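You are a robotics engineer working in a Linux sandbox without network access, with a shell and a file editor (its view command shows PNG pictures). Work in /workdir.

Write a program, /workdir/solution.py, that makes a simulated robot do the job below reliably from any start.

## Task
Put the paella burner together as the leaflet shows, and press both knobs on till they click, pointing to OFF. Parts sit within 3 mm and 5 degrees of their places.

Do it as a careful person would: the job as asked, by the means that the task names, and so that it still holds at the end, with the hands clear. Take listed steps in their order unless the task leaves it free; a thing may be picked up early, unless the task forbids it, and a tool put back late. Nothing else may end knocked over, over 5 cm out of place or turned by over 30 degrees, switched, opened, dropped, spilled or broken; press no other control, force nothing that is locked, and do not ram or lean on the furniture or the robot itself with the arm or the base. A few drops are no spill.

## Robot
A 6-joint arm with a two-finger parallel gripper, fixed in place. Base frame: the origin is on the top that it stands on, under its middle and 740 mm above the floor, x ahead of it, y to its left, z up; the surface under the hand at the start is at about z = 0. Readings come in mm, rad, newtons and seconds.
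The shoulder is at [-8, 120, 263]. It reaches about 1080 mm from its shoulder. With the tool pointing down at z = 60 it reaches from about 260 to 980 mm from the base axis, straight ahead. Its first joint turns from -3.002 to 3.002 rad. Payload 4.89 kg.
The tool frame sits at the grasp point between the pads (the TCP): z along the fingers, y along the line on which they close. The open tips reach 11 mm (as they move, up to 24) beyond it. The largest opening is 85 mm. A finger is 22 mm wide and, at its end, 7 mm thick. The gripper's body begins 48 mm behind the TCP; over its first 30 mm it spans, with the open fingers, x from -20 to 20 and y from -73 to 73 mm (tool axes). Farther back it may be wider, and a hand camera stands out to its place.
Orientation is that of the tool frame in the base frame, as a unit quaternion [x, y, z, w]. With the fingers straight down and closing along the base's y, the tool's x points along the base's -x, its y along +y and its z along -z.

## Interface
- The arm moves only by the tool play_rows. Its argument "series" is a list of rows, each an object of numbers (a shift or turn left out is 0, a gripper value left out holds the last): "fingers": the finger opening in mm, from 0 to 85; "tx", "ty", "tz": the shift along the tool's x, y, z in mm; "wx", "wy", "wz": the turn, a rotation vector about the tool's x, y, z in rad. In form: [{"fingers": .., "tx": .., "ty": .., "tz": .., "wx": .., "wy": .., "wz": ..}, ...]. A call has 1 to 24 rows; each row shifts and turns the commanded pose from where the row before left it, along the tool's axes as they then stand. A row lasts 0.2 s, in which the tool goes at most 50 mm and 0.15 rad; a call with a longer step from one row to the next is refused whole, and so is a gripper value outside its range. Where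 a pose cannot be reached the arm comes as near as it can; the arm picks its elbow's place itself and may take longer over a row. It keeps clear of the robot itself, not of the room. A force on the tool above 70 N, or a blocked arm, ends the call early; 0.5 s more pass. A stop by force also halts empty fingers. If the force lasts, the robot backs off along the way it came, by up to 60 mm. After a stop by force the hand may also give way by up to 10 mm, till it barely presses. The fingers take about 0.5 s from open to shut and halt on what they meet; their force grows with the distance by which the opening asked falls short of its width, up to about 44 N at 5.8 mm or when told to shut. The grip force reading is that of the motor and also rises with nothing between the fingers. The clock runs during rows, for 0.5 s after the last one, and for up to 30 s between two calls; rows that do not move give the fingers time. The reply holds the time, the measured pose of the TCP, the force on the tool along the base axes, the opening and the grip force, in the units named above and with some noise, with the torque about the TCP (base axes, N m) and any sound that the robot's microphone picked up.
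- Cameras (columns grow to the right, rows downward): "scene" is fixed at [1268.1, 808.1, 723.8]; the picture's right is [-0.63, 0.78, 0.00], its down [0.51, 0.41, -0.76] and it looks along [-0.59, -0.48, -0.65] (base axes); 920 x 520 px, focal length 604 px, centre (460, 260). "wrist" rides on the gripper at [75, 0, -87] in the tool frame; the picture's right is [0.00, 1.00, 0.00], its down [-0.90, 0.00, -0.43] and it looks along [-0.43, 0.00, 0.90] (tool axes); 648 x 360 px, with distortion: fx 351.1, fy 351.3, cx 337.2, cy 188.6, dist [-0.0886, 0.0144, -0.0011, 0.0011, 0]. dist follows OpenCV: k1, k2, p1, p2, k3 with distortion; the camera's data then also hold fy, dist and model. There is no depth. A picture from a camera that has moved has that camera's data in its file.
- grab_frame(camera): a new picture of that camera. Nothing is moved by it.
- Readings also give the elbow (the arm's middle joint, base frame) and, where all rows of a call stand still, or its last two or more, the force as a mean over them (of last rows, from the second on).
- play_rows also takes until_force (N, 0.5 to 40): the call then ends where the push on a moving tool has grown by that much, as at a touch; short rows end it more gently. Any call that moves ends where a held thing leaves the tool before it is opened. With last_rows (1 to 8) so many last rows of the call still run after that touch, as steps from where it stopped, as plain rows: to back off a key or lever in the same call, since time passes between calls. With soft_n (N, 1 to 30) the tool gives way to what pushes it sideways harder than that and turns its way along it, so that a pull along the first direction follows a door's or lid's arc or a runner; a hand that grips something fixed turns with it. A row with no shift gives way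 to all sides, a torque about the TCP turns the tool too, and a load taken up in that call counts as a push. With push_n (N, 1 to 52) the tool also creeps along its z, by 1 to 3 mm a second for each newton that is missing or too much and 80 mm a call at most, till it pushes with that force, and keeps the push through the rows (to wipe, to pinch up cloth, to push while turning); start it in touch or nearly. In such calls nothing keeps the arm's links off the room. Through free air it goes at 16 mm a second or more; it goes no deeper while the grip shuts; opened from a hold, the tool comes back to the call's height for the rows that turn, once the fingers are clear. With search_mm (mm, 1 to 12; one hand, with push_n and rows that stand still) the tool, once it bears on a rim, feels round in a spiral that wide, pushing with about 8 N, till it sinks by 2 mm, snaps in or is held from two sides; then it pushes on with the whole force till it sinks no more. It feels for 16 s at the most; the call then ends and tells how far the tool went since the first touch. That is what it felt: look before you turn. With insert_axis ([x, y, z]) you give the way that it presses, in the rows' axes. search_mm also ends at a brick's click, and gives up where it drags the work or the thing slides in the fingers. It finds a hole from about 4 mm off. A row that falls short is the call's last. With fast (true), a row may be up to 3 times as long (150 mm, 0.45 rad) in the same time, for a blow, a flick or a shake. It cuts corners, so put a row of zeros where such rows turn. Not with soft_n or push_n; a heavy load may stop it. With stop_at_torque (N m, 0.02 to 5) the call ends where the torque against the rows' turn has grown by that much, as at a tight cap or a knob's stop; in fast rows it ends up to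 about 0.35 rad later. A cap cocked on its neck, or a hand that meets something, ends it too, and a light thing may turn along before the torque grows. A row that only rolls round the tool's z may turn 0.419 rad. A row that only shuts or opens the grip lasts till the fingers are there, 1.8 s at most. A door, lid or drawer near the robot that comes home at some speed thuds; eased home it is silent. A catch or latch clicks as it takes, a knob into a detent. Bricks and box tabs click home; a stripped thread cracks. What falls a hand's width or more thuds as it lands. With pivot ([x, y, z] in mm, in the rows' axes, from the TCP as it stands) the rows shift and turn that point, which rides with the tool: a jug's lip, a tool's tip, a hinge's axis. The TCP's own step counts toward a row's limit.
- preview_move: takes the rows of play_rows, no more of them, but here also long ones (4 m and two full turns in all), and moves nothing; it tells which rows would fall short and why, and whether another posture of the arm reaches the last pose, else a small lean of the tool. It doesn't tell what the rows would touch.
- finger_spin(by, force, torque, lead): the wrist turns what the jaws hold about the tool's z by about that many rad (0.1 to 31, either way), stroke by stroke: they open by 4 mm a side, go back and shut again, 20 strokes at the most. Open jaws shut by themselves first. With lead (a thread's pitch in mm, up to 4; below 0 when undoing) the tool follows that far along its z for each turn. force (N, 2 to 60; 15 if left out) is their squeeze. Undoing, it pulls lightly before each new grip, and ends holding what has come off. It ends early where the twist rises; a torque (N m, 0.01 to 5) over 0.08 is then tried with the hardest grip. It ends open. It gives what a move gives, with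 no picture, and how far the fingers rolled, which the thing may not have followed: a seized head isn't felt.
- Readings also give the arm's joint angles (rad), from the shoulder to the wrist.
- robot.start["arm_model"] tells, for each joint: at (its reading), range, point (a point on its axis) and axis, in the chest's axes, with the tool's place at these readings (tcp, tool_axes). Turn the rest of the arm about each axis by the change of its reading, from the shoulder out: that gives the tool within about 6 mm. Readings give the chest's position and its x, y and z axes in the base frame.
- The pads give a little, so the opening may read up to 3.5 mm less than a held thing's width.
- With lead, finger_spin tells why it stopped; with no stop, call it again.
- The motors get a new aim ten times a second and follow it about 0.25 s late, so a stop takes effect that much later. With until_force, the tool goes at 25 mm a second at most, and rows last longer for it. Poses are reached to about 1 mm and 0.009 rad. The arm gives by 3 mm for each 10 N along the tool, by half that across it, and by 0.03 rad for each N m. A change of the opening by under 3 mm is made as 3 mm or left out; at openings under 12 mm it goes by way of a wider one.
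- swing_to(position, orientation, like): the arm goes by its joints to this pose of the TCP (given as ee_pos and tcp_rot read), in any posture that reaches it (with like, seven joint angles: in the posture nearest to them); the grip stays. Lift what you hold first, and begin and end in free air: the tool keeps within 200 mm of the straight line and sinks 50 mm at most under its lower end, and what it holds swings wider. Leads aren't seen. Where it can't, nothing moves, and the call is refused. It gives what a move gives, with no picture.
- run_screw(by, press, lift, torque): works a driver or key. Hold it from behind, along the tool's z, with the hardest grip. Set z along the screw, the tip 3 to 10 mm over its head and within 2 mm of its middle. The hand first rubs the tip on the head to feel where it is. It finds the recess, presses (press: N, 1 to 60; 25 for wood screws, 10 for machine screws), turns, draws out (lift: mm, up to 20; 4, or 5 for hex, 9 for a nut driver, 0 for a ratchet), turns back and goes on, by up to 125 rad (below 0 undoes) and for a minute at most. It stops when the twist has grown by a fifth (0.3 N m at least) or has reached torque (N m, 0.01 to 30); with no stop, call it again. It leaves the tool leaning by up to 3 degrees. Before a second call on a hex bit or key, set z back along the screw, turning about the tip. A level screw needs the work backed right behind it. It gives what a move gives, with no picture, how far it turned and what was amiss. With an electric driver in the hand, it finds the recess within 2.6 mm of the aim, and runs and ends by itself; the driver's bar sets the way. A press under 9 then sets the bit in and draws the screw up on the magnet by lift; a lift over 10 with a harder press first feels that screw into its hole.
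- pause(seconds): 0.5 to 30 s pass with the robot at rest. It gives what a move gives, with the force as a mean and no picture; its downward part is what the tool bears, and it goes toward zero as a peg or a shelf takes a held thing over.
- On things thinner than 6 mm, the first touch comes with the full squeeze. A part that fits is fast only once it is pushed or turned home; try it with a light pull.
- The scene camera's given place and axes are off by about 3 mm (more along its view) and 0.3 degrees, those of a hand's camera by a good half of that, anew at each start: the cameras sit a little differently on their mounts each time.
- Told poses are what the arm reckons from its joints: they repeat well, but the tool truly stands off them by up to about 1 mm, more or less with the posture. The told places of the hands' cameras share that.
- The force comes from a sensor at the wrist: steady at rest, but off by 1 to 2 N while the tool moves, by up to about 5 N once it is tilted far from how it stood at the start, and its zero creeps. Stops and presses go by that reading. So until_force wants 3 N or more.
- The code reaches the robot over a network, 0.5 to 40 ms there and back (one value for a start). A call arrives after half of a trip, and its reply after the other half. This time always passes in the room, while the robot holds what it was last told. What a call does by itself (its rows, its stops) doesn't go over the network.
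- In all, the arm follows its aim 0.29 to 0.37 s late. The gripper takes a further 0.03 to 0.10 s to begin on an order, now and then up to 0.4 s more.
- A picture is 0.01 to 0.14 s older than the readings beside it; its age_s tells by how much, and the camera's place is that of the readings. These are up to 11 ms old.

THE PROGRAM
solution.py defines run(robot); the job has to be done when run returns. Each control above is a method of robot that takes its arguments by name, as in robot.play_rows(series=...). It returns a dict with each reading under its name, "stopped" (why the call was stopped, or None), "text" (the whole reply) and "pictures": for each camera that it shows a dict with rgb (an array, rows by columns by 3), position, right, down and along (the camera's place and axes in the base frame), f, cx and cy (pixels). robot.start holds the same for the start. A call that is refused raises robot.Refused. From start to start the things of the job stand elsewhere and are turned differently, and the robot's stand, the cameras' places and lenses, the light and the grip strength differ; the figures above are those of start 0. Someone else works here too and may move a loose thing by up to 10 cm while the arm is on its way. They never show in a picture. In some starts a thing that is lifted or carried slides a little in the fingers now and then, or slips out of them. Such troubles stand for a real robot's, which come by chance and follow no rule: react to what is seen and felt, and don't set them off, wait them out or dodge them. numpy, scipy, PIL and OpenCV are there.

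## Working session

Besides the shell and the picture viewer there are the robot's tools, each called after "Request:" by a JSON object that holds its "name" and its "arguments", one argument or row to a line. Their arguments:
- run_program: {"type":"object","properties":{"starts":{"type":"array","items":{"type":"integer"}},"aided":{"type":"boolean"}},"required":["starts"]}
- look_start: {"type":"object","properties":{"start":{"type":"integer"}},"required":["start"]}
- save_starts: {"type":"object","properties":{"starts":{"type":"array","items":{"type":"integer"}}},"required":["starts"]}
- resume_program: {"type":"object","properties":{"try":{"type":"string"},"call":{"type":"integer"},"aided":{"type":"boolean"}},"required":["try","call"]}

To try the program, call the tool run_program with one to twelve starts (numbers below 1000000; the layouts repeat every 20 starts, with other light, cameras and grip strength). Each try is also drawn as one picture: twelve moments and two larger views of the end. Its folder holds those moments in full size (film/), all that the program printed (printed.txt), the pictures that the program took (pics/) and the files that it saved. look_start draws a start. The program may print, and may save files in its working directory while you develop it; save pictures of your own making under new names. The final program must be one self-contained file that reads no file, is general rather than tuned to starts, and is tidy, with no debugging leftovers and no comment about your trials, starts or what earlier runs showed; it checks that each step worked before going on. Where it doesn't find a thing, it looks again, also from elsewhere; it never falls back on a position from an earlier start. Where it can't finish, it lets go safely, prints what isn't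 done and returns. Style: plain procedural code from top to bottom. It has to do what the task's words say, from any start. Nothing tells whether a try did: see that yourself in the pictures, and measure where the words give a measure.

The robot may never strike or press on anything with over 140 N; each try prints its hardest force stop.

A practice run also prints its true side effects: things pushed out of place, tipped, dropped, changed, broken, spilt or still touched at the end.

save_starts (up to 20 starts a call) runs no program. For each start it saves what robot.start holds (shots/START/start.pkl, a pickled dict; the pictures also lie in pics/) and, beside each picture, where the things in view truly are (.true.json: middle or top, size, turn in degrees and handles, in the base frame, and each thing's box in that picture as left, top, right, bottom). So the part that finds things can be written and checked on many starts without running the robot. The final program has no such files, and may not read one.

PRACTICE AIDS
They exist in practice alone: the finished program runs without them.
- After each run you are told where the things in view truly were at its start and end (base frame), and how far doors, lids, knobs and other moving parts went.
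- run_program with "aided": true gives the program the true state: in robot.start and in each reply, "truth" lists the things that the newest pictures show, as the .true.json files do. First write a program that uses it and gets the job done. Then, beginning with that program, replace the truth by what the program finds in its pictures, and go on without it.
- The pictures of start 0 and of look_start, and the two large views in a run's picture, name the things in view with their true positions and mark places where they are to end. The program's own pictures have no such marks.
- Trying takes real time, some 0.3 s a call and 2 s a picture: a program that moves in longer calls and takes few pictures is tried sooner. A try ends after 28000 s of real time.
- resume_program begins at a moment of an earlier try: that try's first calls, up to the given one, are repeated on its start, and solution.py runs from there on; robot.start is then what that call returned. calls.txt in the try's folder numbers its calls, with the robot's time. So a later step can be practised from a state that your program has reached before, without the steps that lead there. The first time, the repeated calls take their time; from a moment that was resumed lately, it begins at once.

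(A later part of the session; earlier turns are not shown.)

View /tmp/m0.png

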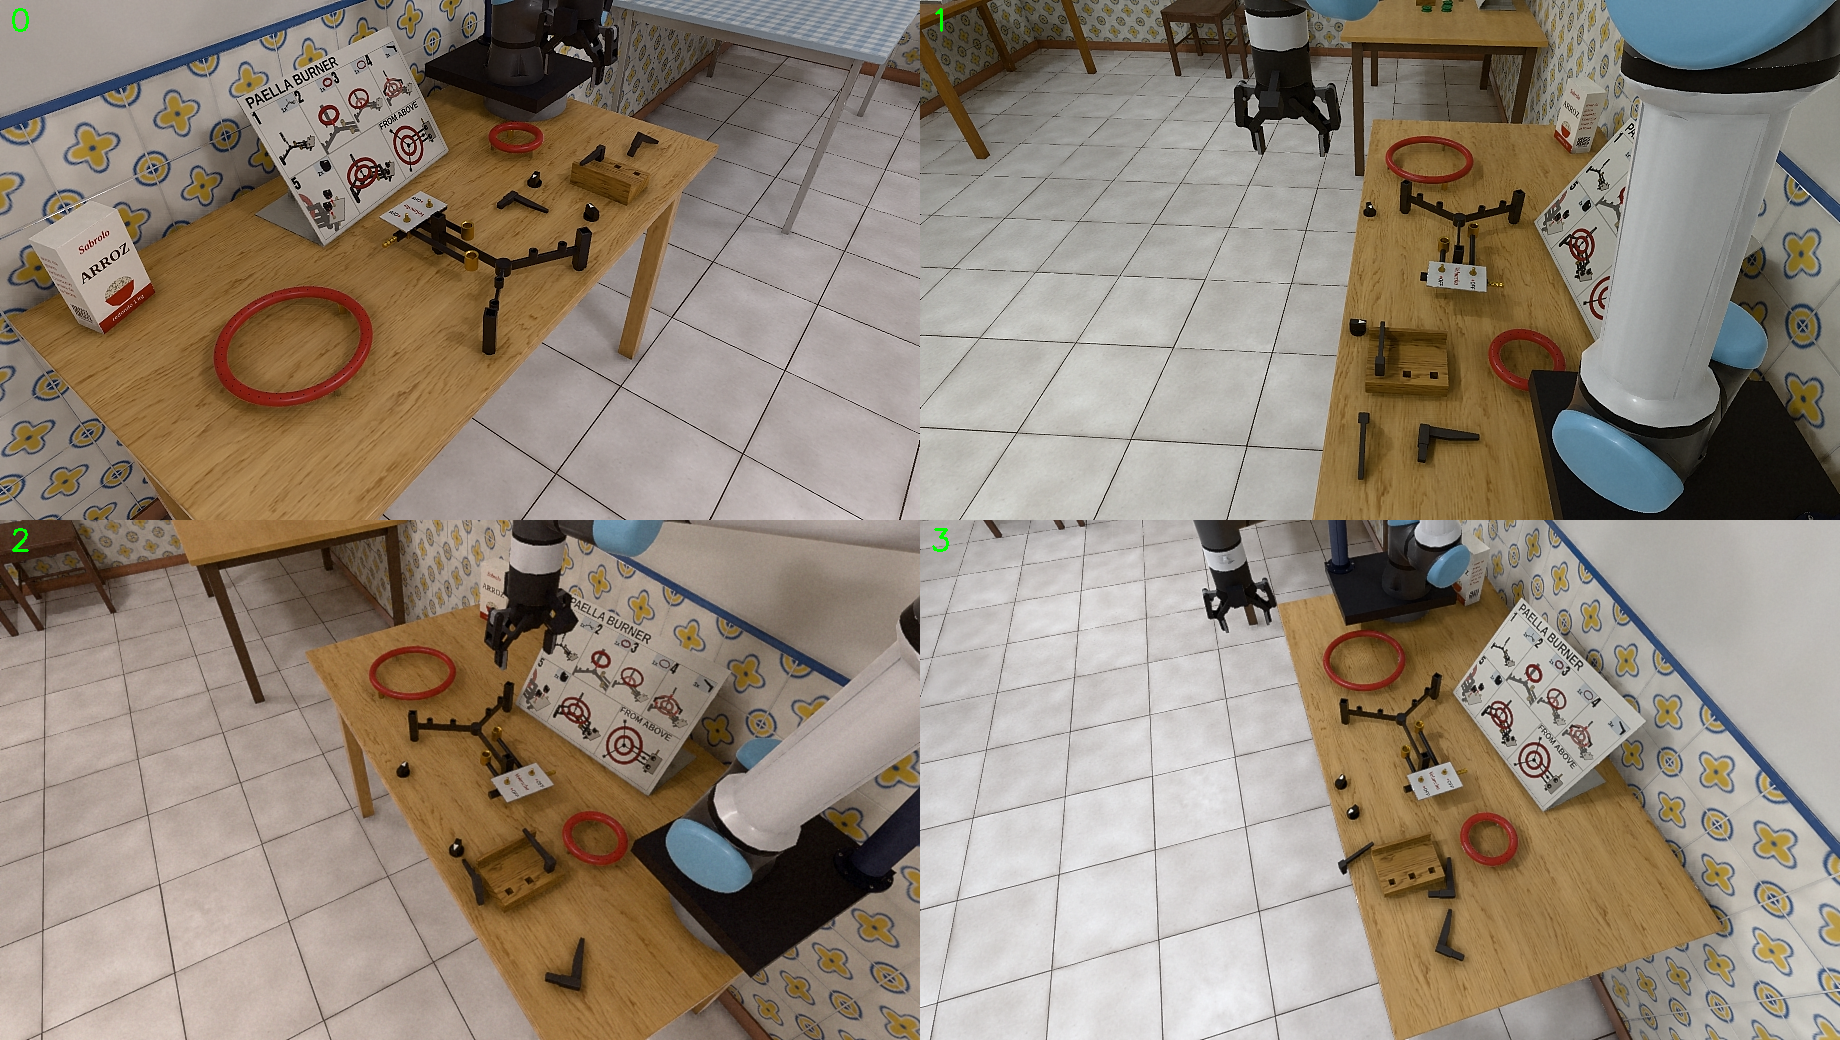

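View /tmp/m1.png

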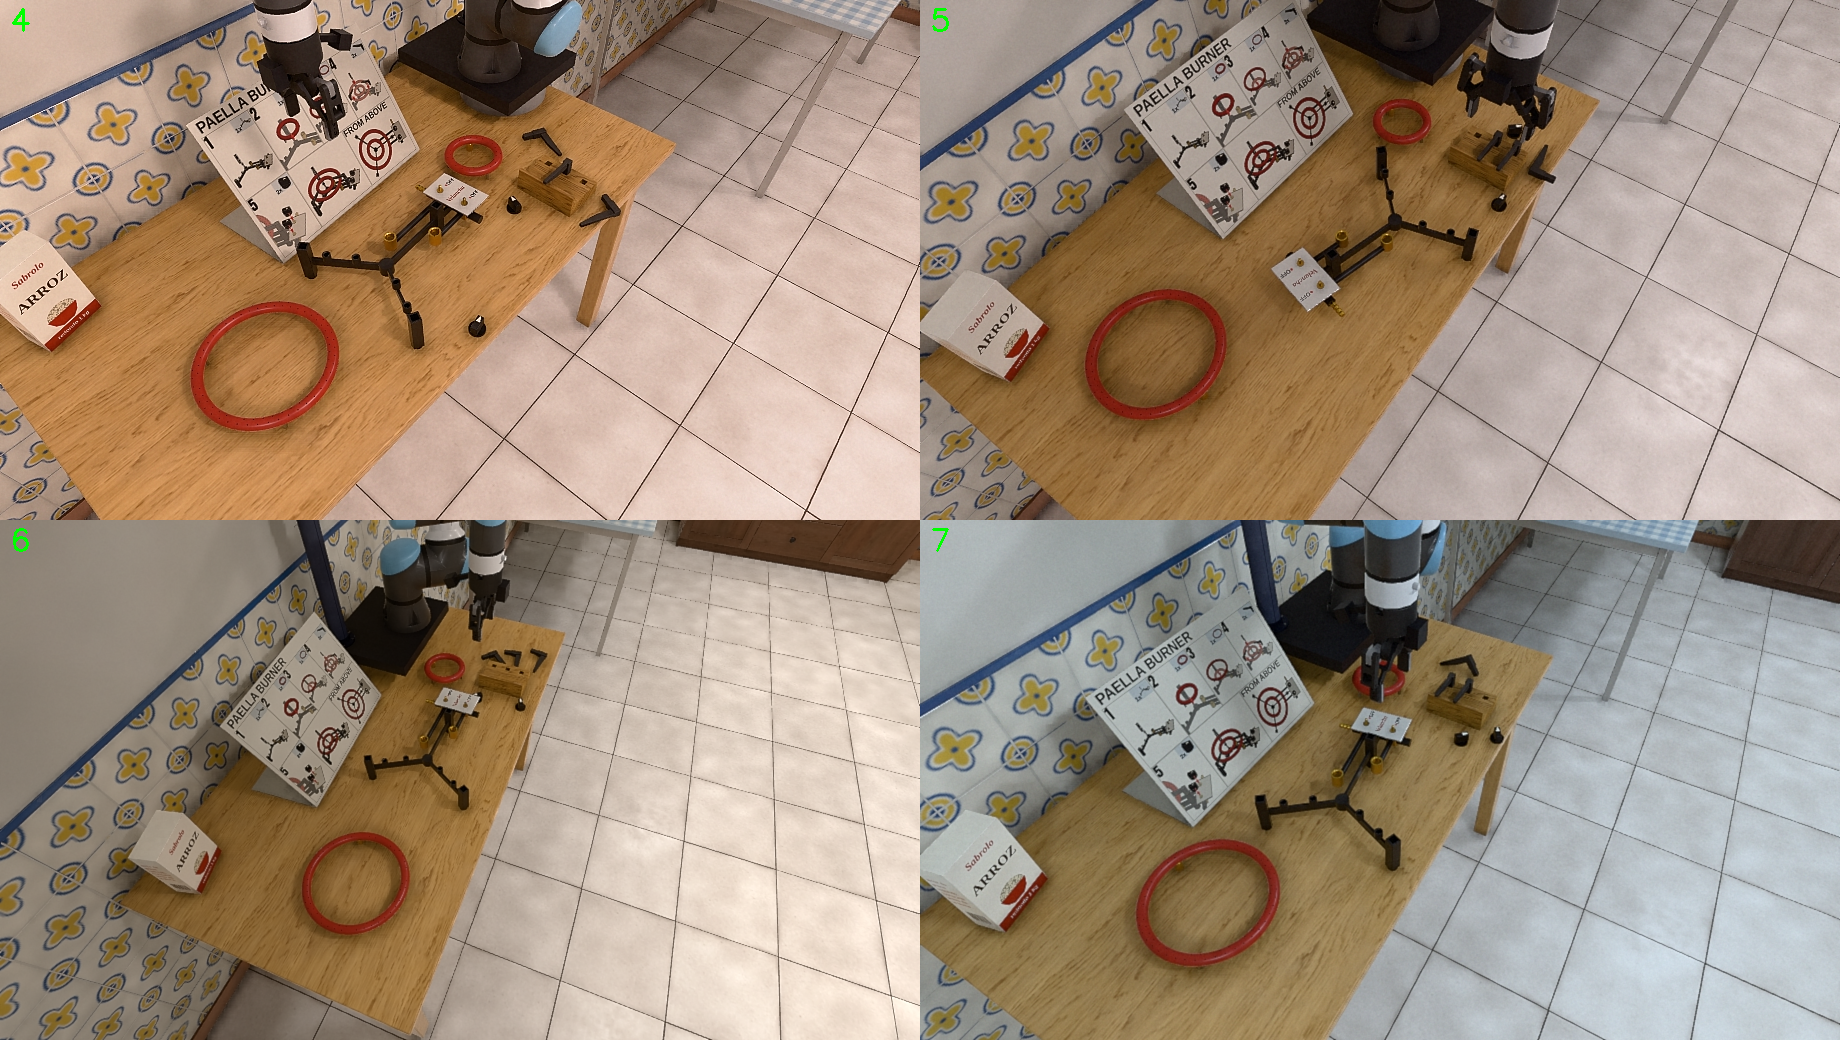

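View /tmp/m2.png

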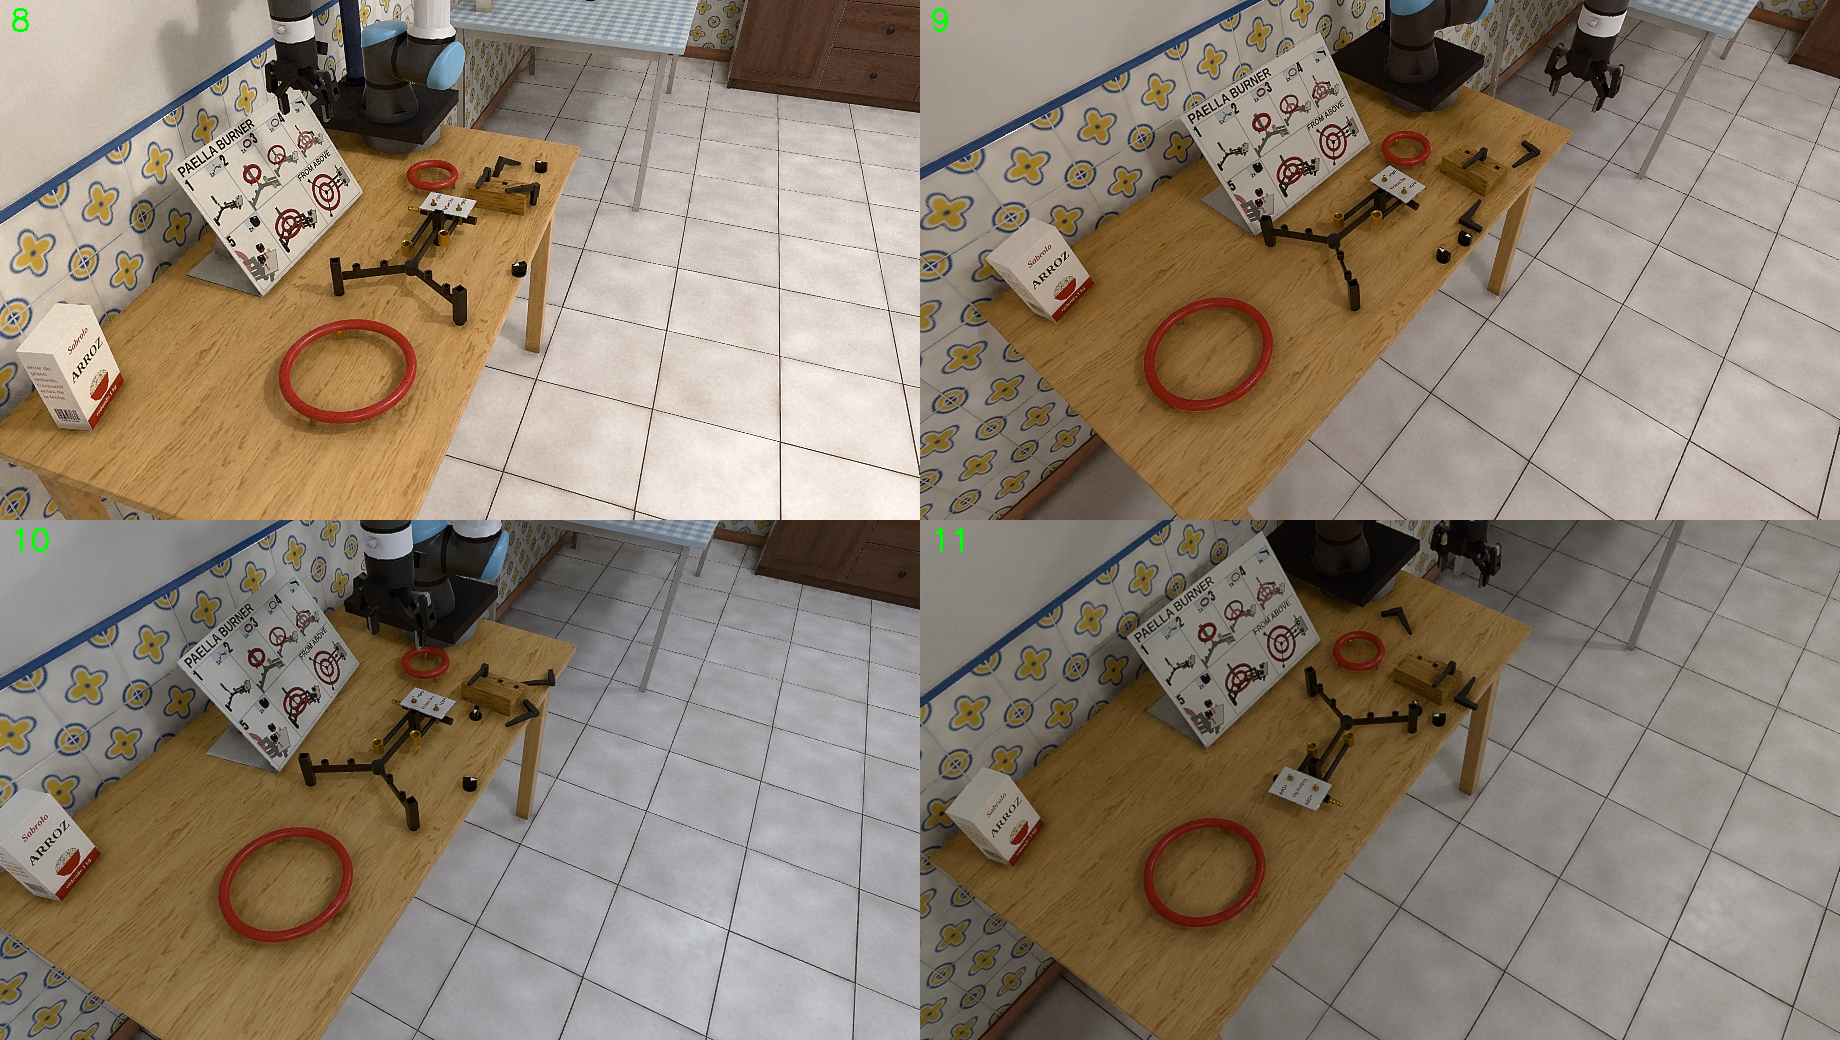

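View /tmp/m3.png

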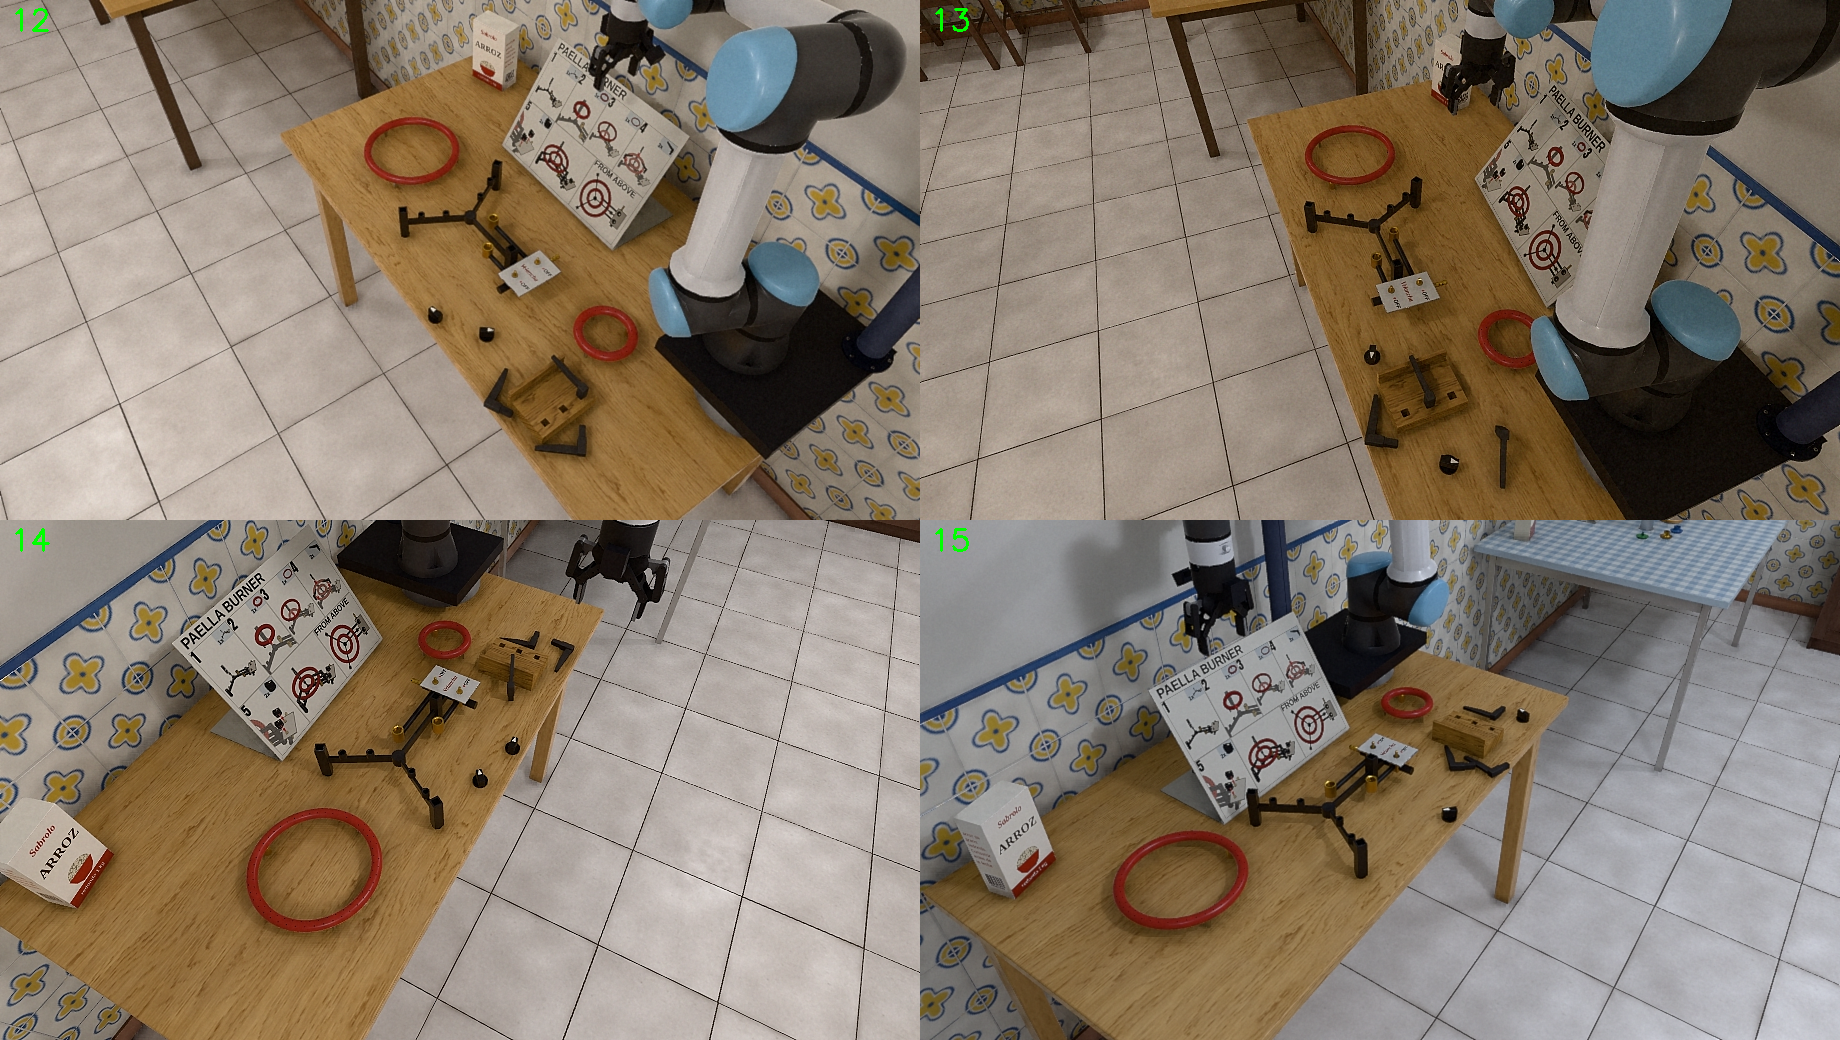

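View /tmp/m4.png

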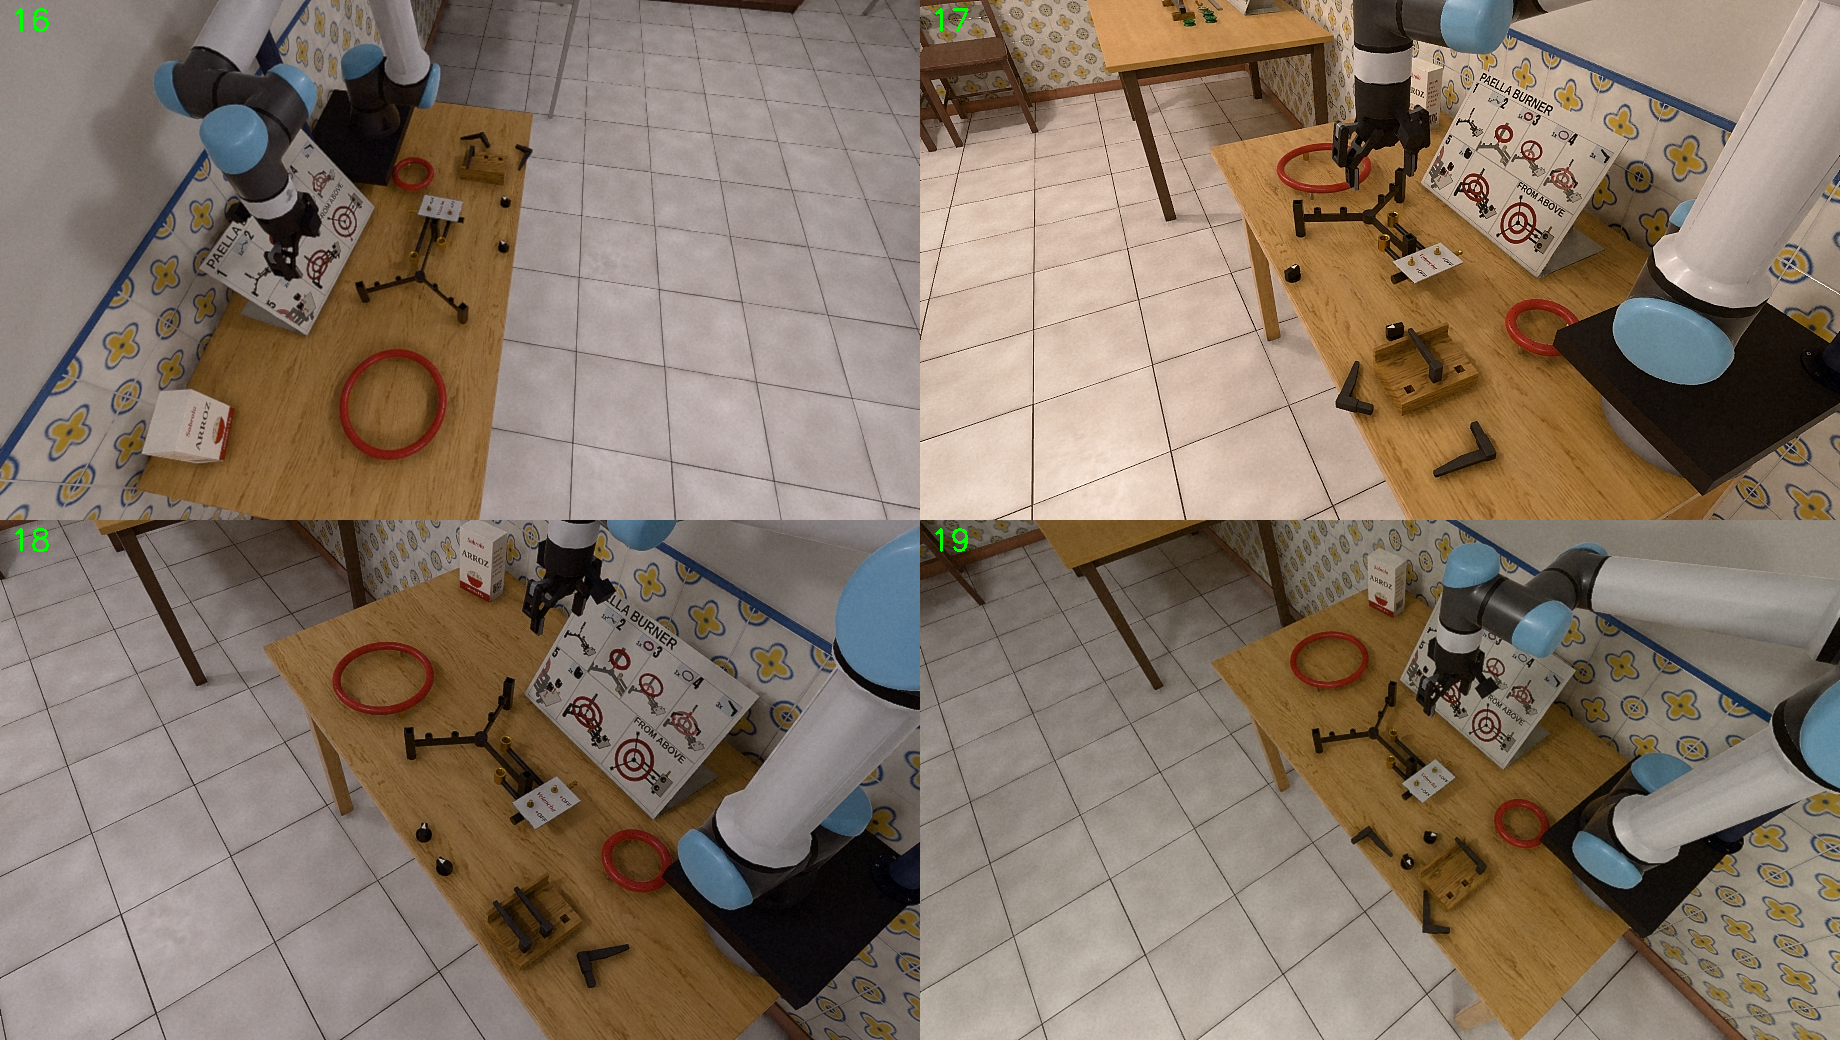

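Request:
{"name": "look_start", "arguments": {
  "start": 3
}}

```text
time: 0.0
ee_pos: [329.4, -476.2, 281.0]
tcp_rot: [0.001, 1.0, 0.001, 0.0]
wrist_force: [0.0, 0.0, 0.0]
torque: [0.0, 0.0, 0.0]
grip_width: 85.3
finger_force: 0.0
joint angles: [-1.304, 0.171, 0.0, 1.817, 1.986, 1.569, -1.302]
elbow: [86.0, -68.0, 682.0]
chest position: [-0.0, 0.0, 263.0]
chest axes: [[1.0, 0.0, 0.0], [0.0, 1.0, 0.0], [0.0, 0.0, 1.0]]
pictures: runs/002_start3/pics/000_scene.png, runs/002_start3/pics/000_wrist.png
```

```bash
mkdir -p /workdir/dev; cd /workdir; cat > solution.py <<'EOF'
import numpy as np, pickle, time
from scipy.spatial.transform import Rotation as Rot

def cam_pose(target, az, el, dist):
    """tool pose so that the wrist camera looks at target from azimuth az, elevation el"""
    a=-np.array([np.cos(el)*np.cos(az),np.cos(el)*np.sin(az),np.sin(el)])
    right=np.array([-np.sin(az),np.cos(az),0.])
    down=np.cross(a,right)
    Rc=np.c_[right,down,a]
    C=np.c_[[0,1,0],[-.902,0,-.4317],[-.4317,0,.902]]
    R=Rc@C.T
    R=Rot.from_matrix(R).as_matrix()
    p=np.array(target)-a*dist-R@np.array([75,0,-87.])
    return p,R

def run(robot):
    s=robot.start
    print(s.keys())
    print(s.get('truth'))
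    t=time.time()
    r=robot.play_rows(series=[{'tz':-5}])
    print(time.time()-t, {k:v for k,v in r.items() if k not in('pictures','truth')}, r['pictures'].keys())
    t=time.time()
    r=robot.preview_move(series=[{'tz':-5},{'tx':-1500}])
    print(time.time()-t, r)
    t=time.time()
    r=robot.grab_frame(camera='wrist')
    print(time.time()-t, {k:v for k,v in r.items() if k not in('pictures',)}, {k:v for k,v in r['pictures']['wrist'].items() if k!='rgb'})
    t=time.time()
    r=robot.swing_to(position=[400,300,300],orientation=[0,1,0,0])
    print(time.time()-t, {k:v for k,v in r.items() if k not in('truth',)})
    r=robot.pause(seconds=0.5)
    print(time.time()-t, {k:v for k,v in r.items() if k not in('truth',)})
    print([a for a in dir(robot) if not a.startswith('_')])
EOF
```

```text
(no output)
```

Request:
{"name": "run_program", "arguments": {
  "starts": [0],
  "aided": true
}}

```text
start 0: the program ran to its end; ended at 3 s after 5 calls; force stops 0; side effects: none; picture: runs/003_start0/film.png
truly, at the start (base frame, mm): burner frame middle [618.0, 294.0, 43.0], turned -92.0 degrees; small burner ring middle [213.0, 118.0, 20.0], turned -165.0 degrees; large burner ring middle [946.0, 212.0, 20.0], turned -158.0 degrees; pan support middle [38.0, 359.0, 7.0], turned -13.0 degrees; pan support middle [411.0, 272.0, 6.0], turned -91.0 degrees; pan support middle [223.0, 320.0, 35.0], turned 180.0 degrees; gas knob middle [313.0, 238.0, 12.0], turned 13.0 degrees; gas knob middle [344.0, 394.0, 12.0], turned -118.0 degrees; support holder middle [215.0, 365.0, 27.0], turned 180.0 degrees
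truly, at the end (base frame, mm): burner frame middle [618.0, 294.0, 43.0], turned -92.0 degrees; small burner ring middle [213.0, 118.0, 20.0], turned -165.0 degrees; large burner ring middle [946.0, 212.0, 20.0], turned -158.0 degrees; pan support middle [38.0, 359.0, 7.0], turned -13.0 degrees; pan support middle [411.0, 272.0, 6.0], turned -91.0 degrees; pan support middle [223.0, 320.0, 35.0], turned 180.0 degrees; gas knob middle [313.0, 238.0, 12.0], turned 13.0 degrees; gas knob middle [344.0, 394.0, 12.0], turned -118.0 degrees; support holder middle [215.0, 365.0, 27.0], turned 180.0 degrees; leaflet middle [542.0, -71.0, 133.0], turned -175.0 degrees
_top_z': [6.0, 64.0]}, {'name': 'gas knob', 'centre': [313.0, 238.0, 12.0], 'size': [32.0, 32.0, 24.0], 'yaw': 13.0, 'tilt': 0, 'foot_top_z': [0.0, 24.0]}, {'name': 'gas knob', 'centre': [344.0, 394.0, 12.0], 'size': [32.0, 32.0, 24.0], 'yaw': -118.0, 'tilt': 0, 'foot_top_z': [0.0, 24.0]}, {'name': 'support holder', 'centre': [215.0, 365.0, 27.0], 'size': [100.0, 136.0, 54.0], 'yaw': 180.0, 'tilt': 0, 'foot_top_z': [0.0, 54.0]}]} {'position': array([291.2, 326.2, 381.8]), 'right': array([-1.e-04,  1.e+00, -5.e-04]), 'down': array([9.019e-01, 4.000e-04, 4.320e-01]), 'along': array([ 4.320e-01, -5.000e-04, -9.019e-01]), 'f': 351.1, 'cx': 337.2, 'cy': 188.6, 'fy': 351.3, 'dist': array([-0.0886,  0.0144, -0.0011,  0.0011,  0.    ]), 'model': 'radial', 'age_s': 0.029}
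0.813164234161377 {'stopped': None, 'text': 'time: 2.0\nee_pos: [400.4, 300.1, 300.2]\ntcp_rot: [0.0, 1.0, 0.0, -0.001]\nwrist_force: [-0.4, 0.7, -0.1]\ntorque: [-0.11, -0.06, 0.0]\ngrip_width: 85.0\nfinger_force: 0.0\njoint angles: [0.422, -0.072, 0.0, 2.021, 1.948, 1.569, 0.422]\nelbow: [28.9, -5.9, 686.9]\nchest position: [-0.0, -0.0, 263.0]\nchest axes: [[1.0, 0.0, 0.0], [0.0, 1.0, 0.0], [0.0, 0.0, 1.0]]', 'time': 2.0, 'ee_pos': [400.4, 300.1, 300.2], 'tcp_rot': [0.0, 1.0, 0.0, -0.001], 'wrist_force': [-0.4, 0.7, -0.1], 'torque': [-0.11, -0.06, 0.0], 'grip_width': 85.0, 'finger_force': 0.0, 'joint angles': [0.422, -0.072, 0.0, 2.021, 1.948, 1.569, 0.422], 'elbow': [28.9, -5.9, 686.9], 'chest position': [-0.0, -0.0, 263.0], 'chest axes': [[1.0, 0.0, 0.0], [0.0, 1.0, 0.0], [0.0, 0.0, 1.0]], 'pictures': {}}
1.5682237148284912 {'stopped': None, 'text': 'time: 3.0\nee_pos: [400.6, 300.0, 300.2]\ntcp_rot: [0.0, 1.0, 0.0, 0.0]\nwrist_force: [-0.3, 0.6, -0.3]\nmean force: [-0.15, 0.36, -0.36]\ntorque: [-0.1, -0.04, -0.02]\ngrip_width: 85.0\nfinger_force: 0.0\njoint angles: [0.422, -0.072, 0.0, 2.021, 1.95, 1.571, 0.424]\nelbow: [28.9, -5.9, 686.9]\nchest position: [-0.0, -0.0, 263.0]\nchest axes: [[1.0, 0.0, 0.0], [0.0, 1.0, 0.0], [0.0, 0.0, 1.0]]', 'time': 3.0, 'ee_pos': [400.6, 300.0, 300.2], 'tcp_rot': [0.0, 1.0, 0.0, 0.0], 'wrist_force': [-0.3, 0.6, -0.3], 'mean force': [-0.15, 0.36, -0.36], 'torque': [-0.1, -0.04, -0.02], 'grip_width': 85.0, 'finger_force': 0.0, 'joint angles': [0.422, -0.072, 0.0, 2.021, 1.95, 1.571, 0.424], 'elbow': [28.9, -5.9, 686.9], 'chest position': [-0.0, -0.0, 263.0], 'chest axes': [[1.0, 0.0, 0.0], [0.0, 1.0, 0.0], [0.0, 0.0, 1.0]], 'pictures': {}}
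['Refused', 'start']
```

```bash
cd /workdir; ls -R runs/003_start0; cat runs/003_start0/calls.txt; cut -c1-1100 runs/003_start0/printed.txt | sed -n '1p;3,4p'
```

```text
runs/003_start0:
calls.txt
film
film.png
pics
printed.txt
solution.py

runs/003_start0/film:
00_0s.png
01_0s.png
02_0s.png
03_0s.png
04_0s.png
05_0s.png
06_3s.png
07_3s.png
08_3s.png
09_3s.png
10_3s.png
11_3s.png

runs/003_start0/pics:
000_scene.json
000_scene.png
000_wrist.json
000_wrist.png
003_wrist.json
003_wrist.png
1 0.9 s play_rows
2 0.9 s preview_move
3 1.0 s grab_frame
4 2.0 s swing_to
5 3.0 s pause
dict_keys(['stopped', 'text', 'time', 'ee_pos', 'tcp_rot', 'wrist_force', 'torque', 'grip_width', 'finger_force', 'joint angles', 'elbow', 'chest position', 'chest axes', 'truth', 'pictures', 'arm_model'])
0.8577718734741211 {'stopped': None, 'text': "time: 0.9\nee_pos: [365.3, 325.4, 295.6]\ntcp_rot: [0.0, 1.0, 0.0, 0.0]\nwrist_force: [0.7, 0.1, -0.9]\ntorque: [-0.03, 0.1, -0.01]\ngrip_width: 85.0\nfinger_force: 0.0\njoint angles: [0.513, -0.087, 0.0, 2.047, 1.96, 1.571, 0.513]\nelbow: [24.1, -12.0, 685.9]\njoints allow a turn about the tool's z of: [2.443, -3.491]\nchest position: [-0.0, -0.0, 263.0]\nchest axes: [[1.0, 0.0, 0.0], [0.0, 1.0, 0.0], [0.0, 0.0, 1.0]]", 'time': 0.9, 'ee_pos': [365.3, 325.4, 295.6], 'tcp_rot': [0.0, 1.0, 0.0, 0.0], 'wrist_force': [0.7, 0.1, -0.9], 'torque': [-0.03, 0.1, -0.01], 'grip_width': 85.0, 'finger_force': 0.0, 'joint angles': [0.513, -0.087, 0.0, 2.047, 1.96, 1.571, 0.513], 'elbow': [24.1, -12.0, 685.9], "joints allow a turn about the tool's z of": [2.443, -3.491], 'chest position': [-0.0, -0.0, 263.0], 'chest axes': [[1.0, 0.0, 0.0], [0.0, 1.0, 0.0], [0.0, 0.0, 1.0]]} dict_keys([])
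0.39702463150024414 {'stopped': None, 'text': 'would fall short: row 2 (row 2: joint 3 at its end (1 is at the shoulder); short by 989.0 mm and 0.0 rad; no clear posture reaches the last pose from here)', 'would fall short': 'row 2 (row 2: joint 3 at its end (1 is at the shoulder); short by 989.0 mm and 0.0 rad; no clear posture reaches the last pose from here)', 'truth': [{'name': 'burner frame', 'centre': [618.0, 294.0, 43.0], 'size': [337.0, 287.0, 85.0], 'yaw': -92.0, 'tilt': 0, 'foot_top_z': [0.0, 85.0]}, {'name': 'small burner ring', 'centre': [213.0, 118.0, 20.0], 'size': [128.0, 128.0, 39.0], 'yaw': -165.0, 'tilt': 0, 'foot_top_z': [0.0, 39.0]}, {'name': 'large burner ring', 'centre': [946.0, 212.0, 20.0], 'size': [238.0, 238.0, 39.0], 'yaw': -158.0, 'tilt': 0, 'foot_top_z': [0.0, 39.0]}, {'name': 'pan support', 'centre': [38.0, 359.0, 7.0], 'size': [93.0, 16.0, 58.0], 'yaw': -13.0, 'tilt': 32, 'foot_top_z': [-42.0, 56.0]}, {'name': 'pan support', 'centre': [411.0, 272.0, 6.0], 'size': [93.0, 16.0, 58.0], 'yaw': -91.0, 'tilt': 90, 'foot_top_z': [-4.0, 17.0]}, {'name': 'pan su
```

View /workdir/runs/003_start0/film.png

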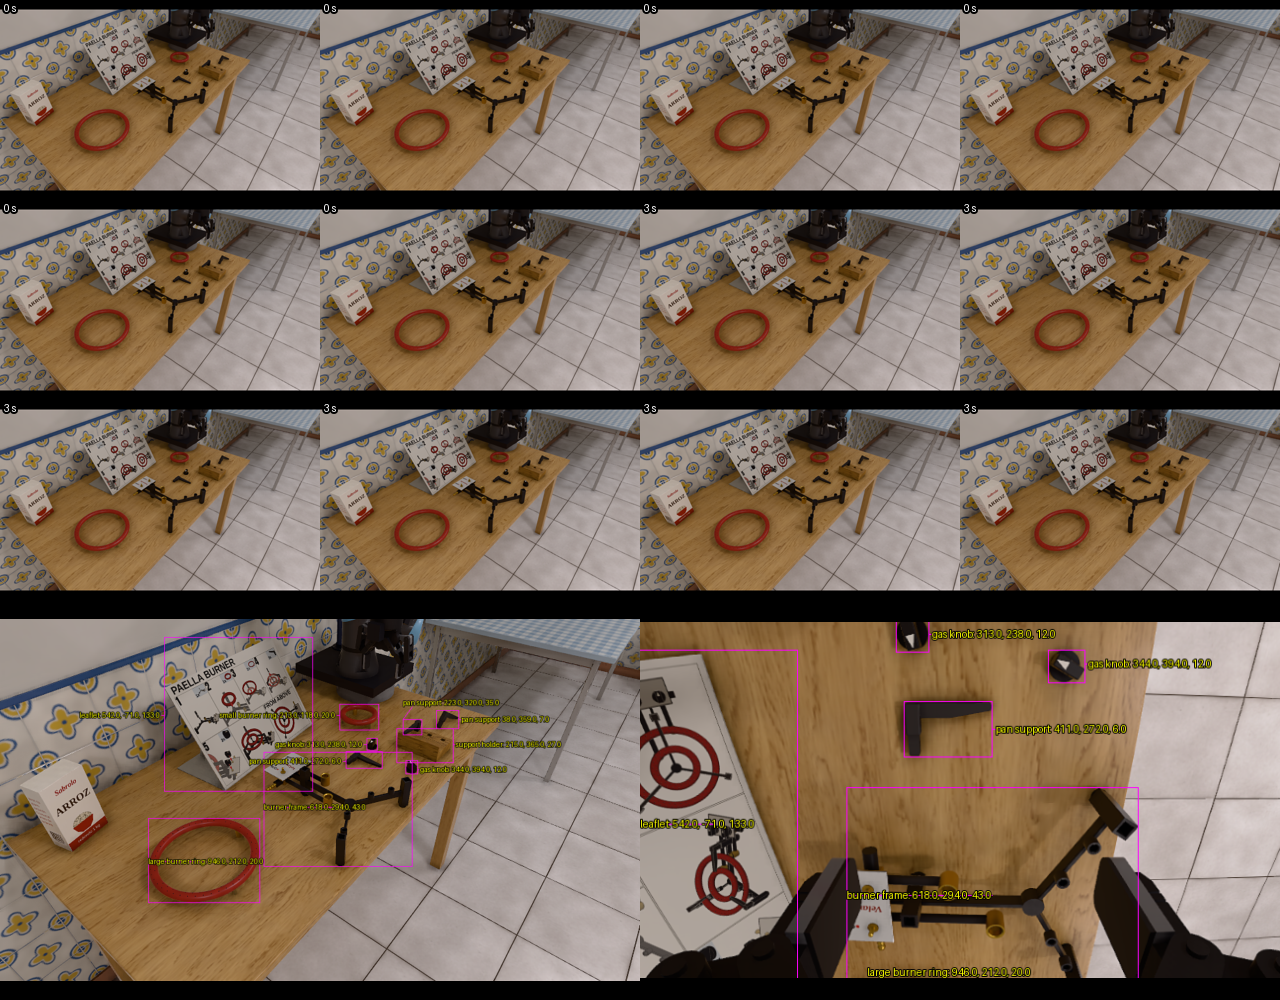

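```bash
cd /workdir; python3 -c "
import pickle, numpy as np
for i in range(20):
    s=pickle.load(open(f'shots/{i}/start.pkl','rb'))
    m=s['arm_model']; w=s['pictures']['wrist']; c=s['pictures']['scene']
    from scipy.spatial.transform import Rotation as Rot
    R=Rot.from_quat(s['tcp_rot']).as_matrix()
    print(i, s['chest position'], m['point'][0], s['joint angles'], np.round(R.T@(w['position']-s['ee_pos']),1), np.round(R.T@w['along'],3), w['f'],w['cx'],w['cy'],w['dist'][:2],w['rgb'].shape[:2], c['f'], c.get('dist'))
"
cat > dev/kin.py <<'EOF'
import numpy as np
from scipy.spatial.transform import Rotation as Rot
Z=np.array([0,0,1.])
BASE=np.array([60.,0,263]); A2,A3,D4,D5,D6=425.,392.2,134.,100.,242.
LO=np.array([-2.967,-1.658,0.035,-1.152,-2.967,-3.054]); HI=np.array([2.967,1.955,2.862,4.765,2.967,3.054])
def rv(v): return Rot.from_rotvec(v).as_matrix()
def wrap(a): return (a+np.pi)%(2*np.pi)-np.pi
def fk(q):
    u=np.array([np.cos(q[0]),np.sin(q[0]),0]); n=np.cross(Z,u)
    e=BASE+A2*(np.sin(q[1])*u+np.cos(q[1])*Z)
    w1=e+A3*(np.sin(q[1]+q[2])*u+np.cos(q[1]+q[2])*Z)
    ph=q[1]+q[2]-q[3]
    w=np.cos(ph)*u-np.sin(ph)*Z; t0=-(np.sin(ph)*u+np.cos(ph)*Z)
    t=t0*np.sin(q[4])+n*np.cos(q[4])
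    x=-w*np.cos(q[5])+np.cross(t,-w)*np.sin(q[5])
    return w1+D4*n+D5*w+D6*t, np.c_[x,np.cross(t,x),t]
def ik(p,R,flip=1):
    t=R[:,2]; c=p-D6*t-BASE; r=np.hypot(c[0],c[1])
    if r<D4+1: return None
    q0=np.arctan2(c[1],c[0])-np.arcsin(D4/r)
    u=np.array([np.cos(q0),np.sin(q0),0]); n=np.cross(Z,u)
    q4=flip*np.arccos(np.clip(t@n,-1,1))
    ph=np.arctan2(-flip*t@u,-flip*t[2])
    w=np.cos(ph)*u-np.sin(ph)*Z
    a,b=(c-D5*w)@u,(c-D5*w)[2]
    k=(a*a+b*b-A2*A2-A3*A3)/(2*A2*A3)
    if abs(k)>1: return None
    q2=np.arccos(k); q1=np.arctan2(a,b)-np.arctan2(A3*np.sin(q2),A2+A3*np.cos(q2))
    q3=wrap(q1+q2-ph-1.8)+1.8
    q5=np.arctan2(R[:,0]@np.cross(t,-w),-R[:,0]@w)
    q=np.array([wrap(q0),q1,q2,q3,q4,q5])
    return q if np.all(q>LO) and np.all(q<HI) else None
EOF
cd dev; python3 -c "
from kin import *
import pickle
for i in range(0,20,3):
    s=pickle.load(open(f'../shots/{i}/start.pkl','rb'))
    q=np.delete(s['joint angles'],2); p,R=fk(q)
    R0=Rot.from_quat(s['tcp_rot']).as_matrix()
    print(np.round(p-s['ee_pos'],1), np.round(Rot.from_matrix(R.T@R0).as_rotvec(),3), np.round(ik(np.array(s['ee_pos']),R0)-q,3))
"
```

```text
0 [-0.0, -0.0, 263.0] [60.0, 0.0, 0.0] [0.513, -0.082, 0.0, 2.056, 1.974, 1.571, 0.513] [ 74.    0.8 -86. ] [-0.432 -0.001  0.902] 351.1 337.2 188.6 [-0.0886  0.0144] (360, 648) 603.5 None
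1 [-0.0, 0.0, 262.9] [60.0, 0.0, 0.0] [0.827, 0.178, 0.0, 1.604, 1.782, 1.571, 0.827] [ 74.   -0.5 -86.5] [-0.431  0.     0.902] 351.1 337.2 188.6 [-0.0886  0.0144] (360, 648) 509.6 None
2 [-0.1, 0.1, 263.0] [60.0, 0.0, 0.0] [0.251, -0.229, 0.0, 1.951, 1.723, 1.571, 0.251] [ 75.8  -0.3 -86.9] [-0.43  -0.     0.903] 351.1 337.2 188.6 [-0.0886  0.0144] (360, 648) 503.5 None
3 [-0.0, 0.0, 263.0] [60.0, 0.0, 0.0] [-1.304, 0.171, 0.0, 1.817, 1.986, 1.569, -1.302] [ 74.   -0.9 -86.3] [-0.431 -0.     0.903] 351.1 337.2 188.6 [-0.0886  0.0144] (360, 648) 450.6 None
4 [0.1, 0.2, 263.0] [60.0, 0.0, 0.0] [-0.061, 0.222, 0.0, 1.648, 1.869, 1.571, -0.061] [ 75.   -0.7 -86.1] [-0.431 -0.     0.902] 351.1 337.2 188.6 [-0.0886  0.0144] (360, 648) 583.7 None
5 [-0.0, -0.1, 262.9] [60.0, 0.0, 0.0] [0.583, 0.051, 0.0, 1.857, 1.906, 1.571, 0.585] [ 74.5  -0.6 -86.5] [-0.429  0.002  0.903] 351.1 337.2 188.6 [-0.0886  0.0144] (360, 648) 599.6 None
6 [0.1, -0.2, 263.0] [60.0, 0.0, 0.0] [-0.927, -0.258, 0.0, 2.175, 1.916, 1.571, -0.927] [ 75.9  -0.9 -86.4] [-0.432 -0.001  0.902] 351.1 337.2 188.6 [-0.0886  0.0144] (360, 648) 440.3 None
7 [-1.1, -0.1, 263.0] [60.0, 0.0, 0.0] [-1.159, 0.166, 0.0, 1.777, 1.943, 1.571, -1.157] [ 74.9  -1.2 -86.1] [-0.431 -0.001  0.902] 351.1 337.2 188.6 [-0.0886  0.0144] (360, 648) 550.3 None
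8 [-0.0, 0.1, 263.1] [60.0, 0.0, 0.0] [-0.209, -0.073, 0.0, 1.984, 1.911, 1.571, -0.209] [ 75.8  -0.3 -86.7] [-0.43   0.001  0.903] 351.1 337.2 188.6 [-0.0886  0.0144] (360, 648) 694.7 None
9 [0.1, -0.1, 263.1] [60.0, 0.0, 0.0] [1.065, 0.077, 0.0, 1.934, 2.011, 1.571, 1.065] [ 73.8   0.3 -86. ] [-0.431  0.002  0.902] 351.1 337.2 188.6 [-0.0886  0.0144] (360, 648) 540.3 None
10 [0.2, -0.1, 263.0] [60.0, 0.0, 0.0] [0.195, 0.096, 0.0, 1.695, 1.791, 1.571, 0.197] [ 75.8   1.  -86.1] [-0.431  0.002  0.902] 351.1 337.2 188.6 [-0.0886  0.0144] (360, 648) 547.7 None
11 [0.1, 0.3, 263.0] [60.0, 0.0, 0.0] [0.935, -0.14, 0.0, 1.97, 1.831, 1.571, 0.935] [ 75.4   1.3 -86.6] [-0.43  -0.001  0.903] 351.1 337.2 188.6 [-0.0886  0.0144] (360, 648) 714.3 None
12 [0.2, 0.0, 262.9] [60.0, 0.0, 0.0] [-0.44, 0.072, 0.0, 1.78, 1.854, 1.571, -0.44] [ 76.2   0.1 -86.9] [-0.43  -0.003  0.903] 351.1 337.2 188.6 [-0.0886  0.0144] (360, 648) 688.7 None
13 [-0.0, 0.0, 263.0] [60.0, 0.0, 0.0] [-0.173, 0.188, 0.0, 1.728, 1.916, 1.571, -0.173] [ 75.7  -0.6 -86.6] [-0.432  0.     0.902] 351.1 337.2 188.6 [-0.0886  0.0144] (360, 648) 515.2 None
14 [-0.0, 0.1, 262.9] [60.0, 0.0, 0.0] [0.799, 0.253, 0.0, 1.489, 1.742, 1.571, 0.799] [ 74.9   1.  -86.4] [-0.43   0.     0.903] 351.1 337.2 188.6 [-0.0886  0.0144] (360, 648) 536.7 None
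15 [0.1, -0.3, 263.1] [60.0, 0.0, 0.0] [-1.688, 0.152, 0.0, 1.607, 1.759, 1.571, -1.686] [ 75.9  -0.6 -86.4] [-0.431 -0.001  0.902] 351.1 337.2 188.6 [-0.0886  0.0144] (360, 648) 714.3 None
16 [-1.1, 0.1, 262.9] [60.0, 0.0, 0.0] [-1.646, 0.295, 0.0, 1.489, 1.782, 1.571, -1.644] [ 75.9  -0.2 -86.6] [-0.432 -0.     0.902] 351.1 337.2 188.6 [-0.0886  0.0144] (360, 648) 418.9 None
17 [0.2, -0.1, 262.9] [60.0, 0.0, 0.0] [0.445, -0.066, 0.0, 2.04, 1.972, 1.571, 0.445] [ 74.5   0.6 -86.7] [-0.431 -0.001  0.903] 351.1 337.2 188.6 [-0.0886  0.0144] (360, 648) 534.5 None
18 [0.0, 0.1, 262.9] [60.0, 0.0, 0.0] [-0.124, -0.009, 0.0, 1.859, 1.85, 1.573, -0.124] [ 74.7  -1.  -86.6] [-0.429  0.002  0.903] 351.1 337.2 188.6 [-0.0886  0.0144] (360, 648) 557.1 None
19 [0.0, -0.0, 263.0] [60.0, 0.0, 0.0] [0.161, -0.187, 0.0, 2.049, 1.862, 1.571, 0.159] [ 75.   -1.5 -86.3] [-0.429 -0.     0.903] 351.1 337.2 188.6 [-0.0886  0.0144] (360, 648) 446.1 None
[ 0.3  0.5 -0.2] [-0.  0.  0.] [-0.001 -0.002  0.001 -0.001 -0.    -0.001]
[ 0.1  0.  -0.3] [ 0.     0.001 -0.   ] [ 0.    -0.    -0.001 -0.001  0.001  0.   ]
[ 0.2  0.1 -0.7] [ 0.001 -0.001  0.   ] [-0.001 -0.002 -0.    -0.001 -0.    -0.001]
[ 0.   0.2 -0.4] [-0.  0.  0.] [-0.    -0.001 -0.    -0.001 -0.    -0.   ]
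[ 0.3 -0.   0.1] [-0.001 -0.     0.   ] [-0.001 -0.001  0.001 -0.    -0.001 -0.001]
[-0.2 -0.2 -0.3] [ 0. -0. -0.] [ 0.    -0.001 -0.    -0.001 -0.     0.   ]
[ 0.3 -0.5  0.8] [-0.     0.002 -0.   ] [ 0.001  0.001  0.001 -0.     0.     0.001]
```

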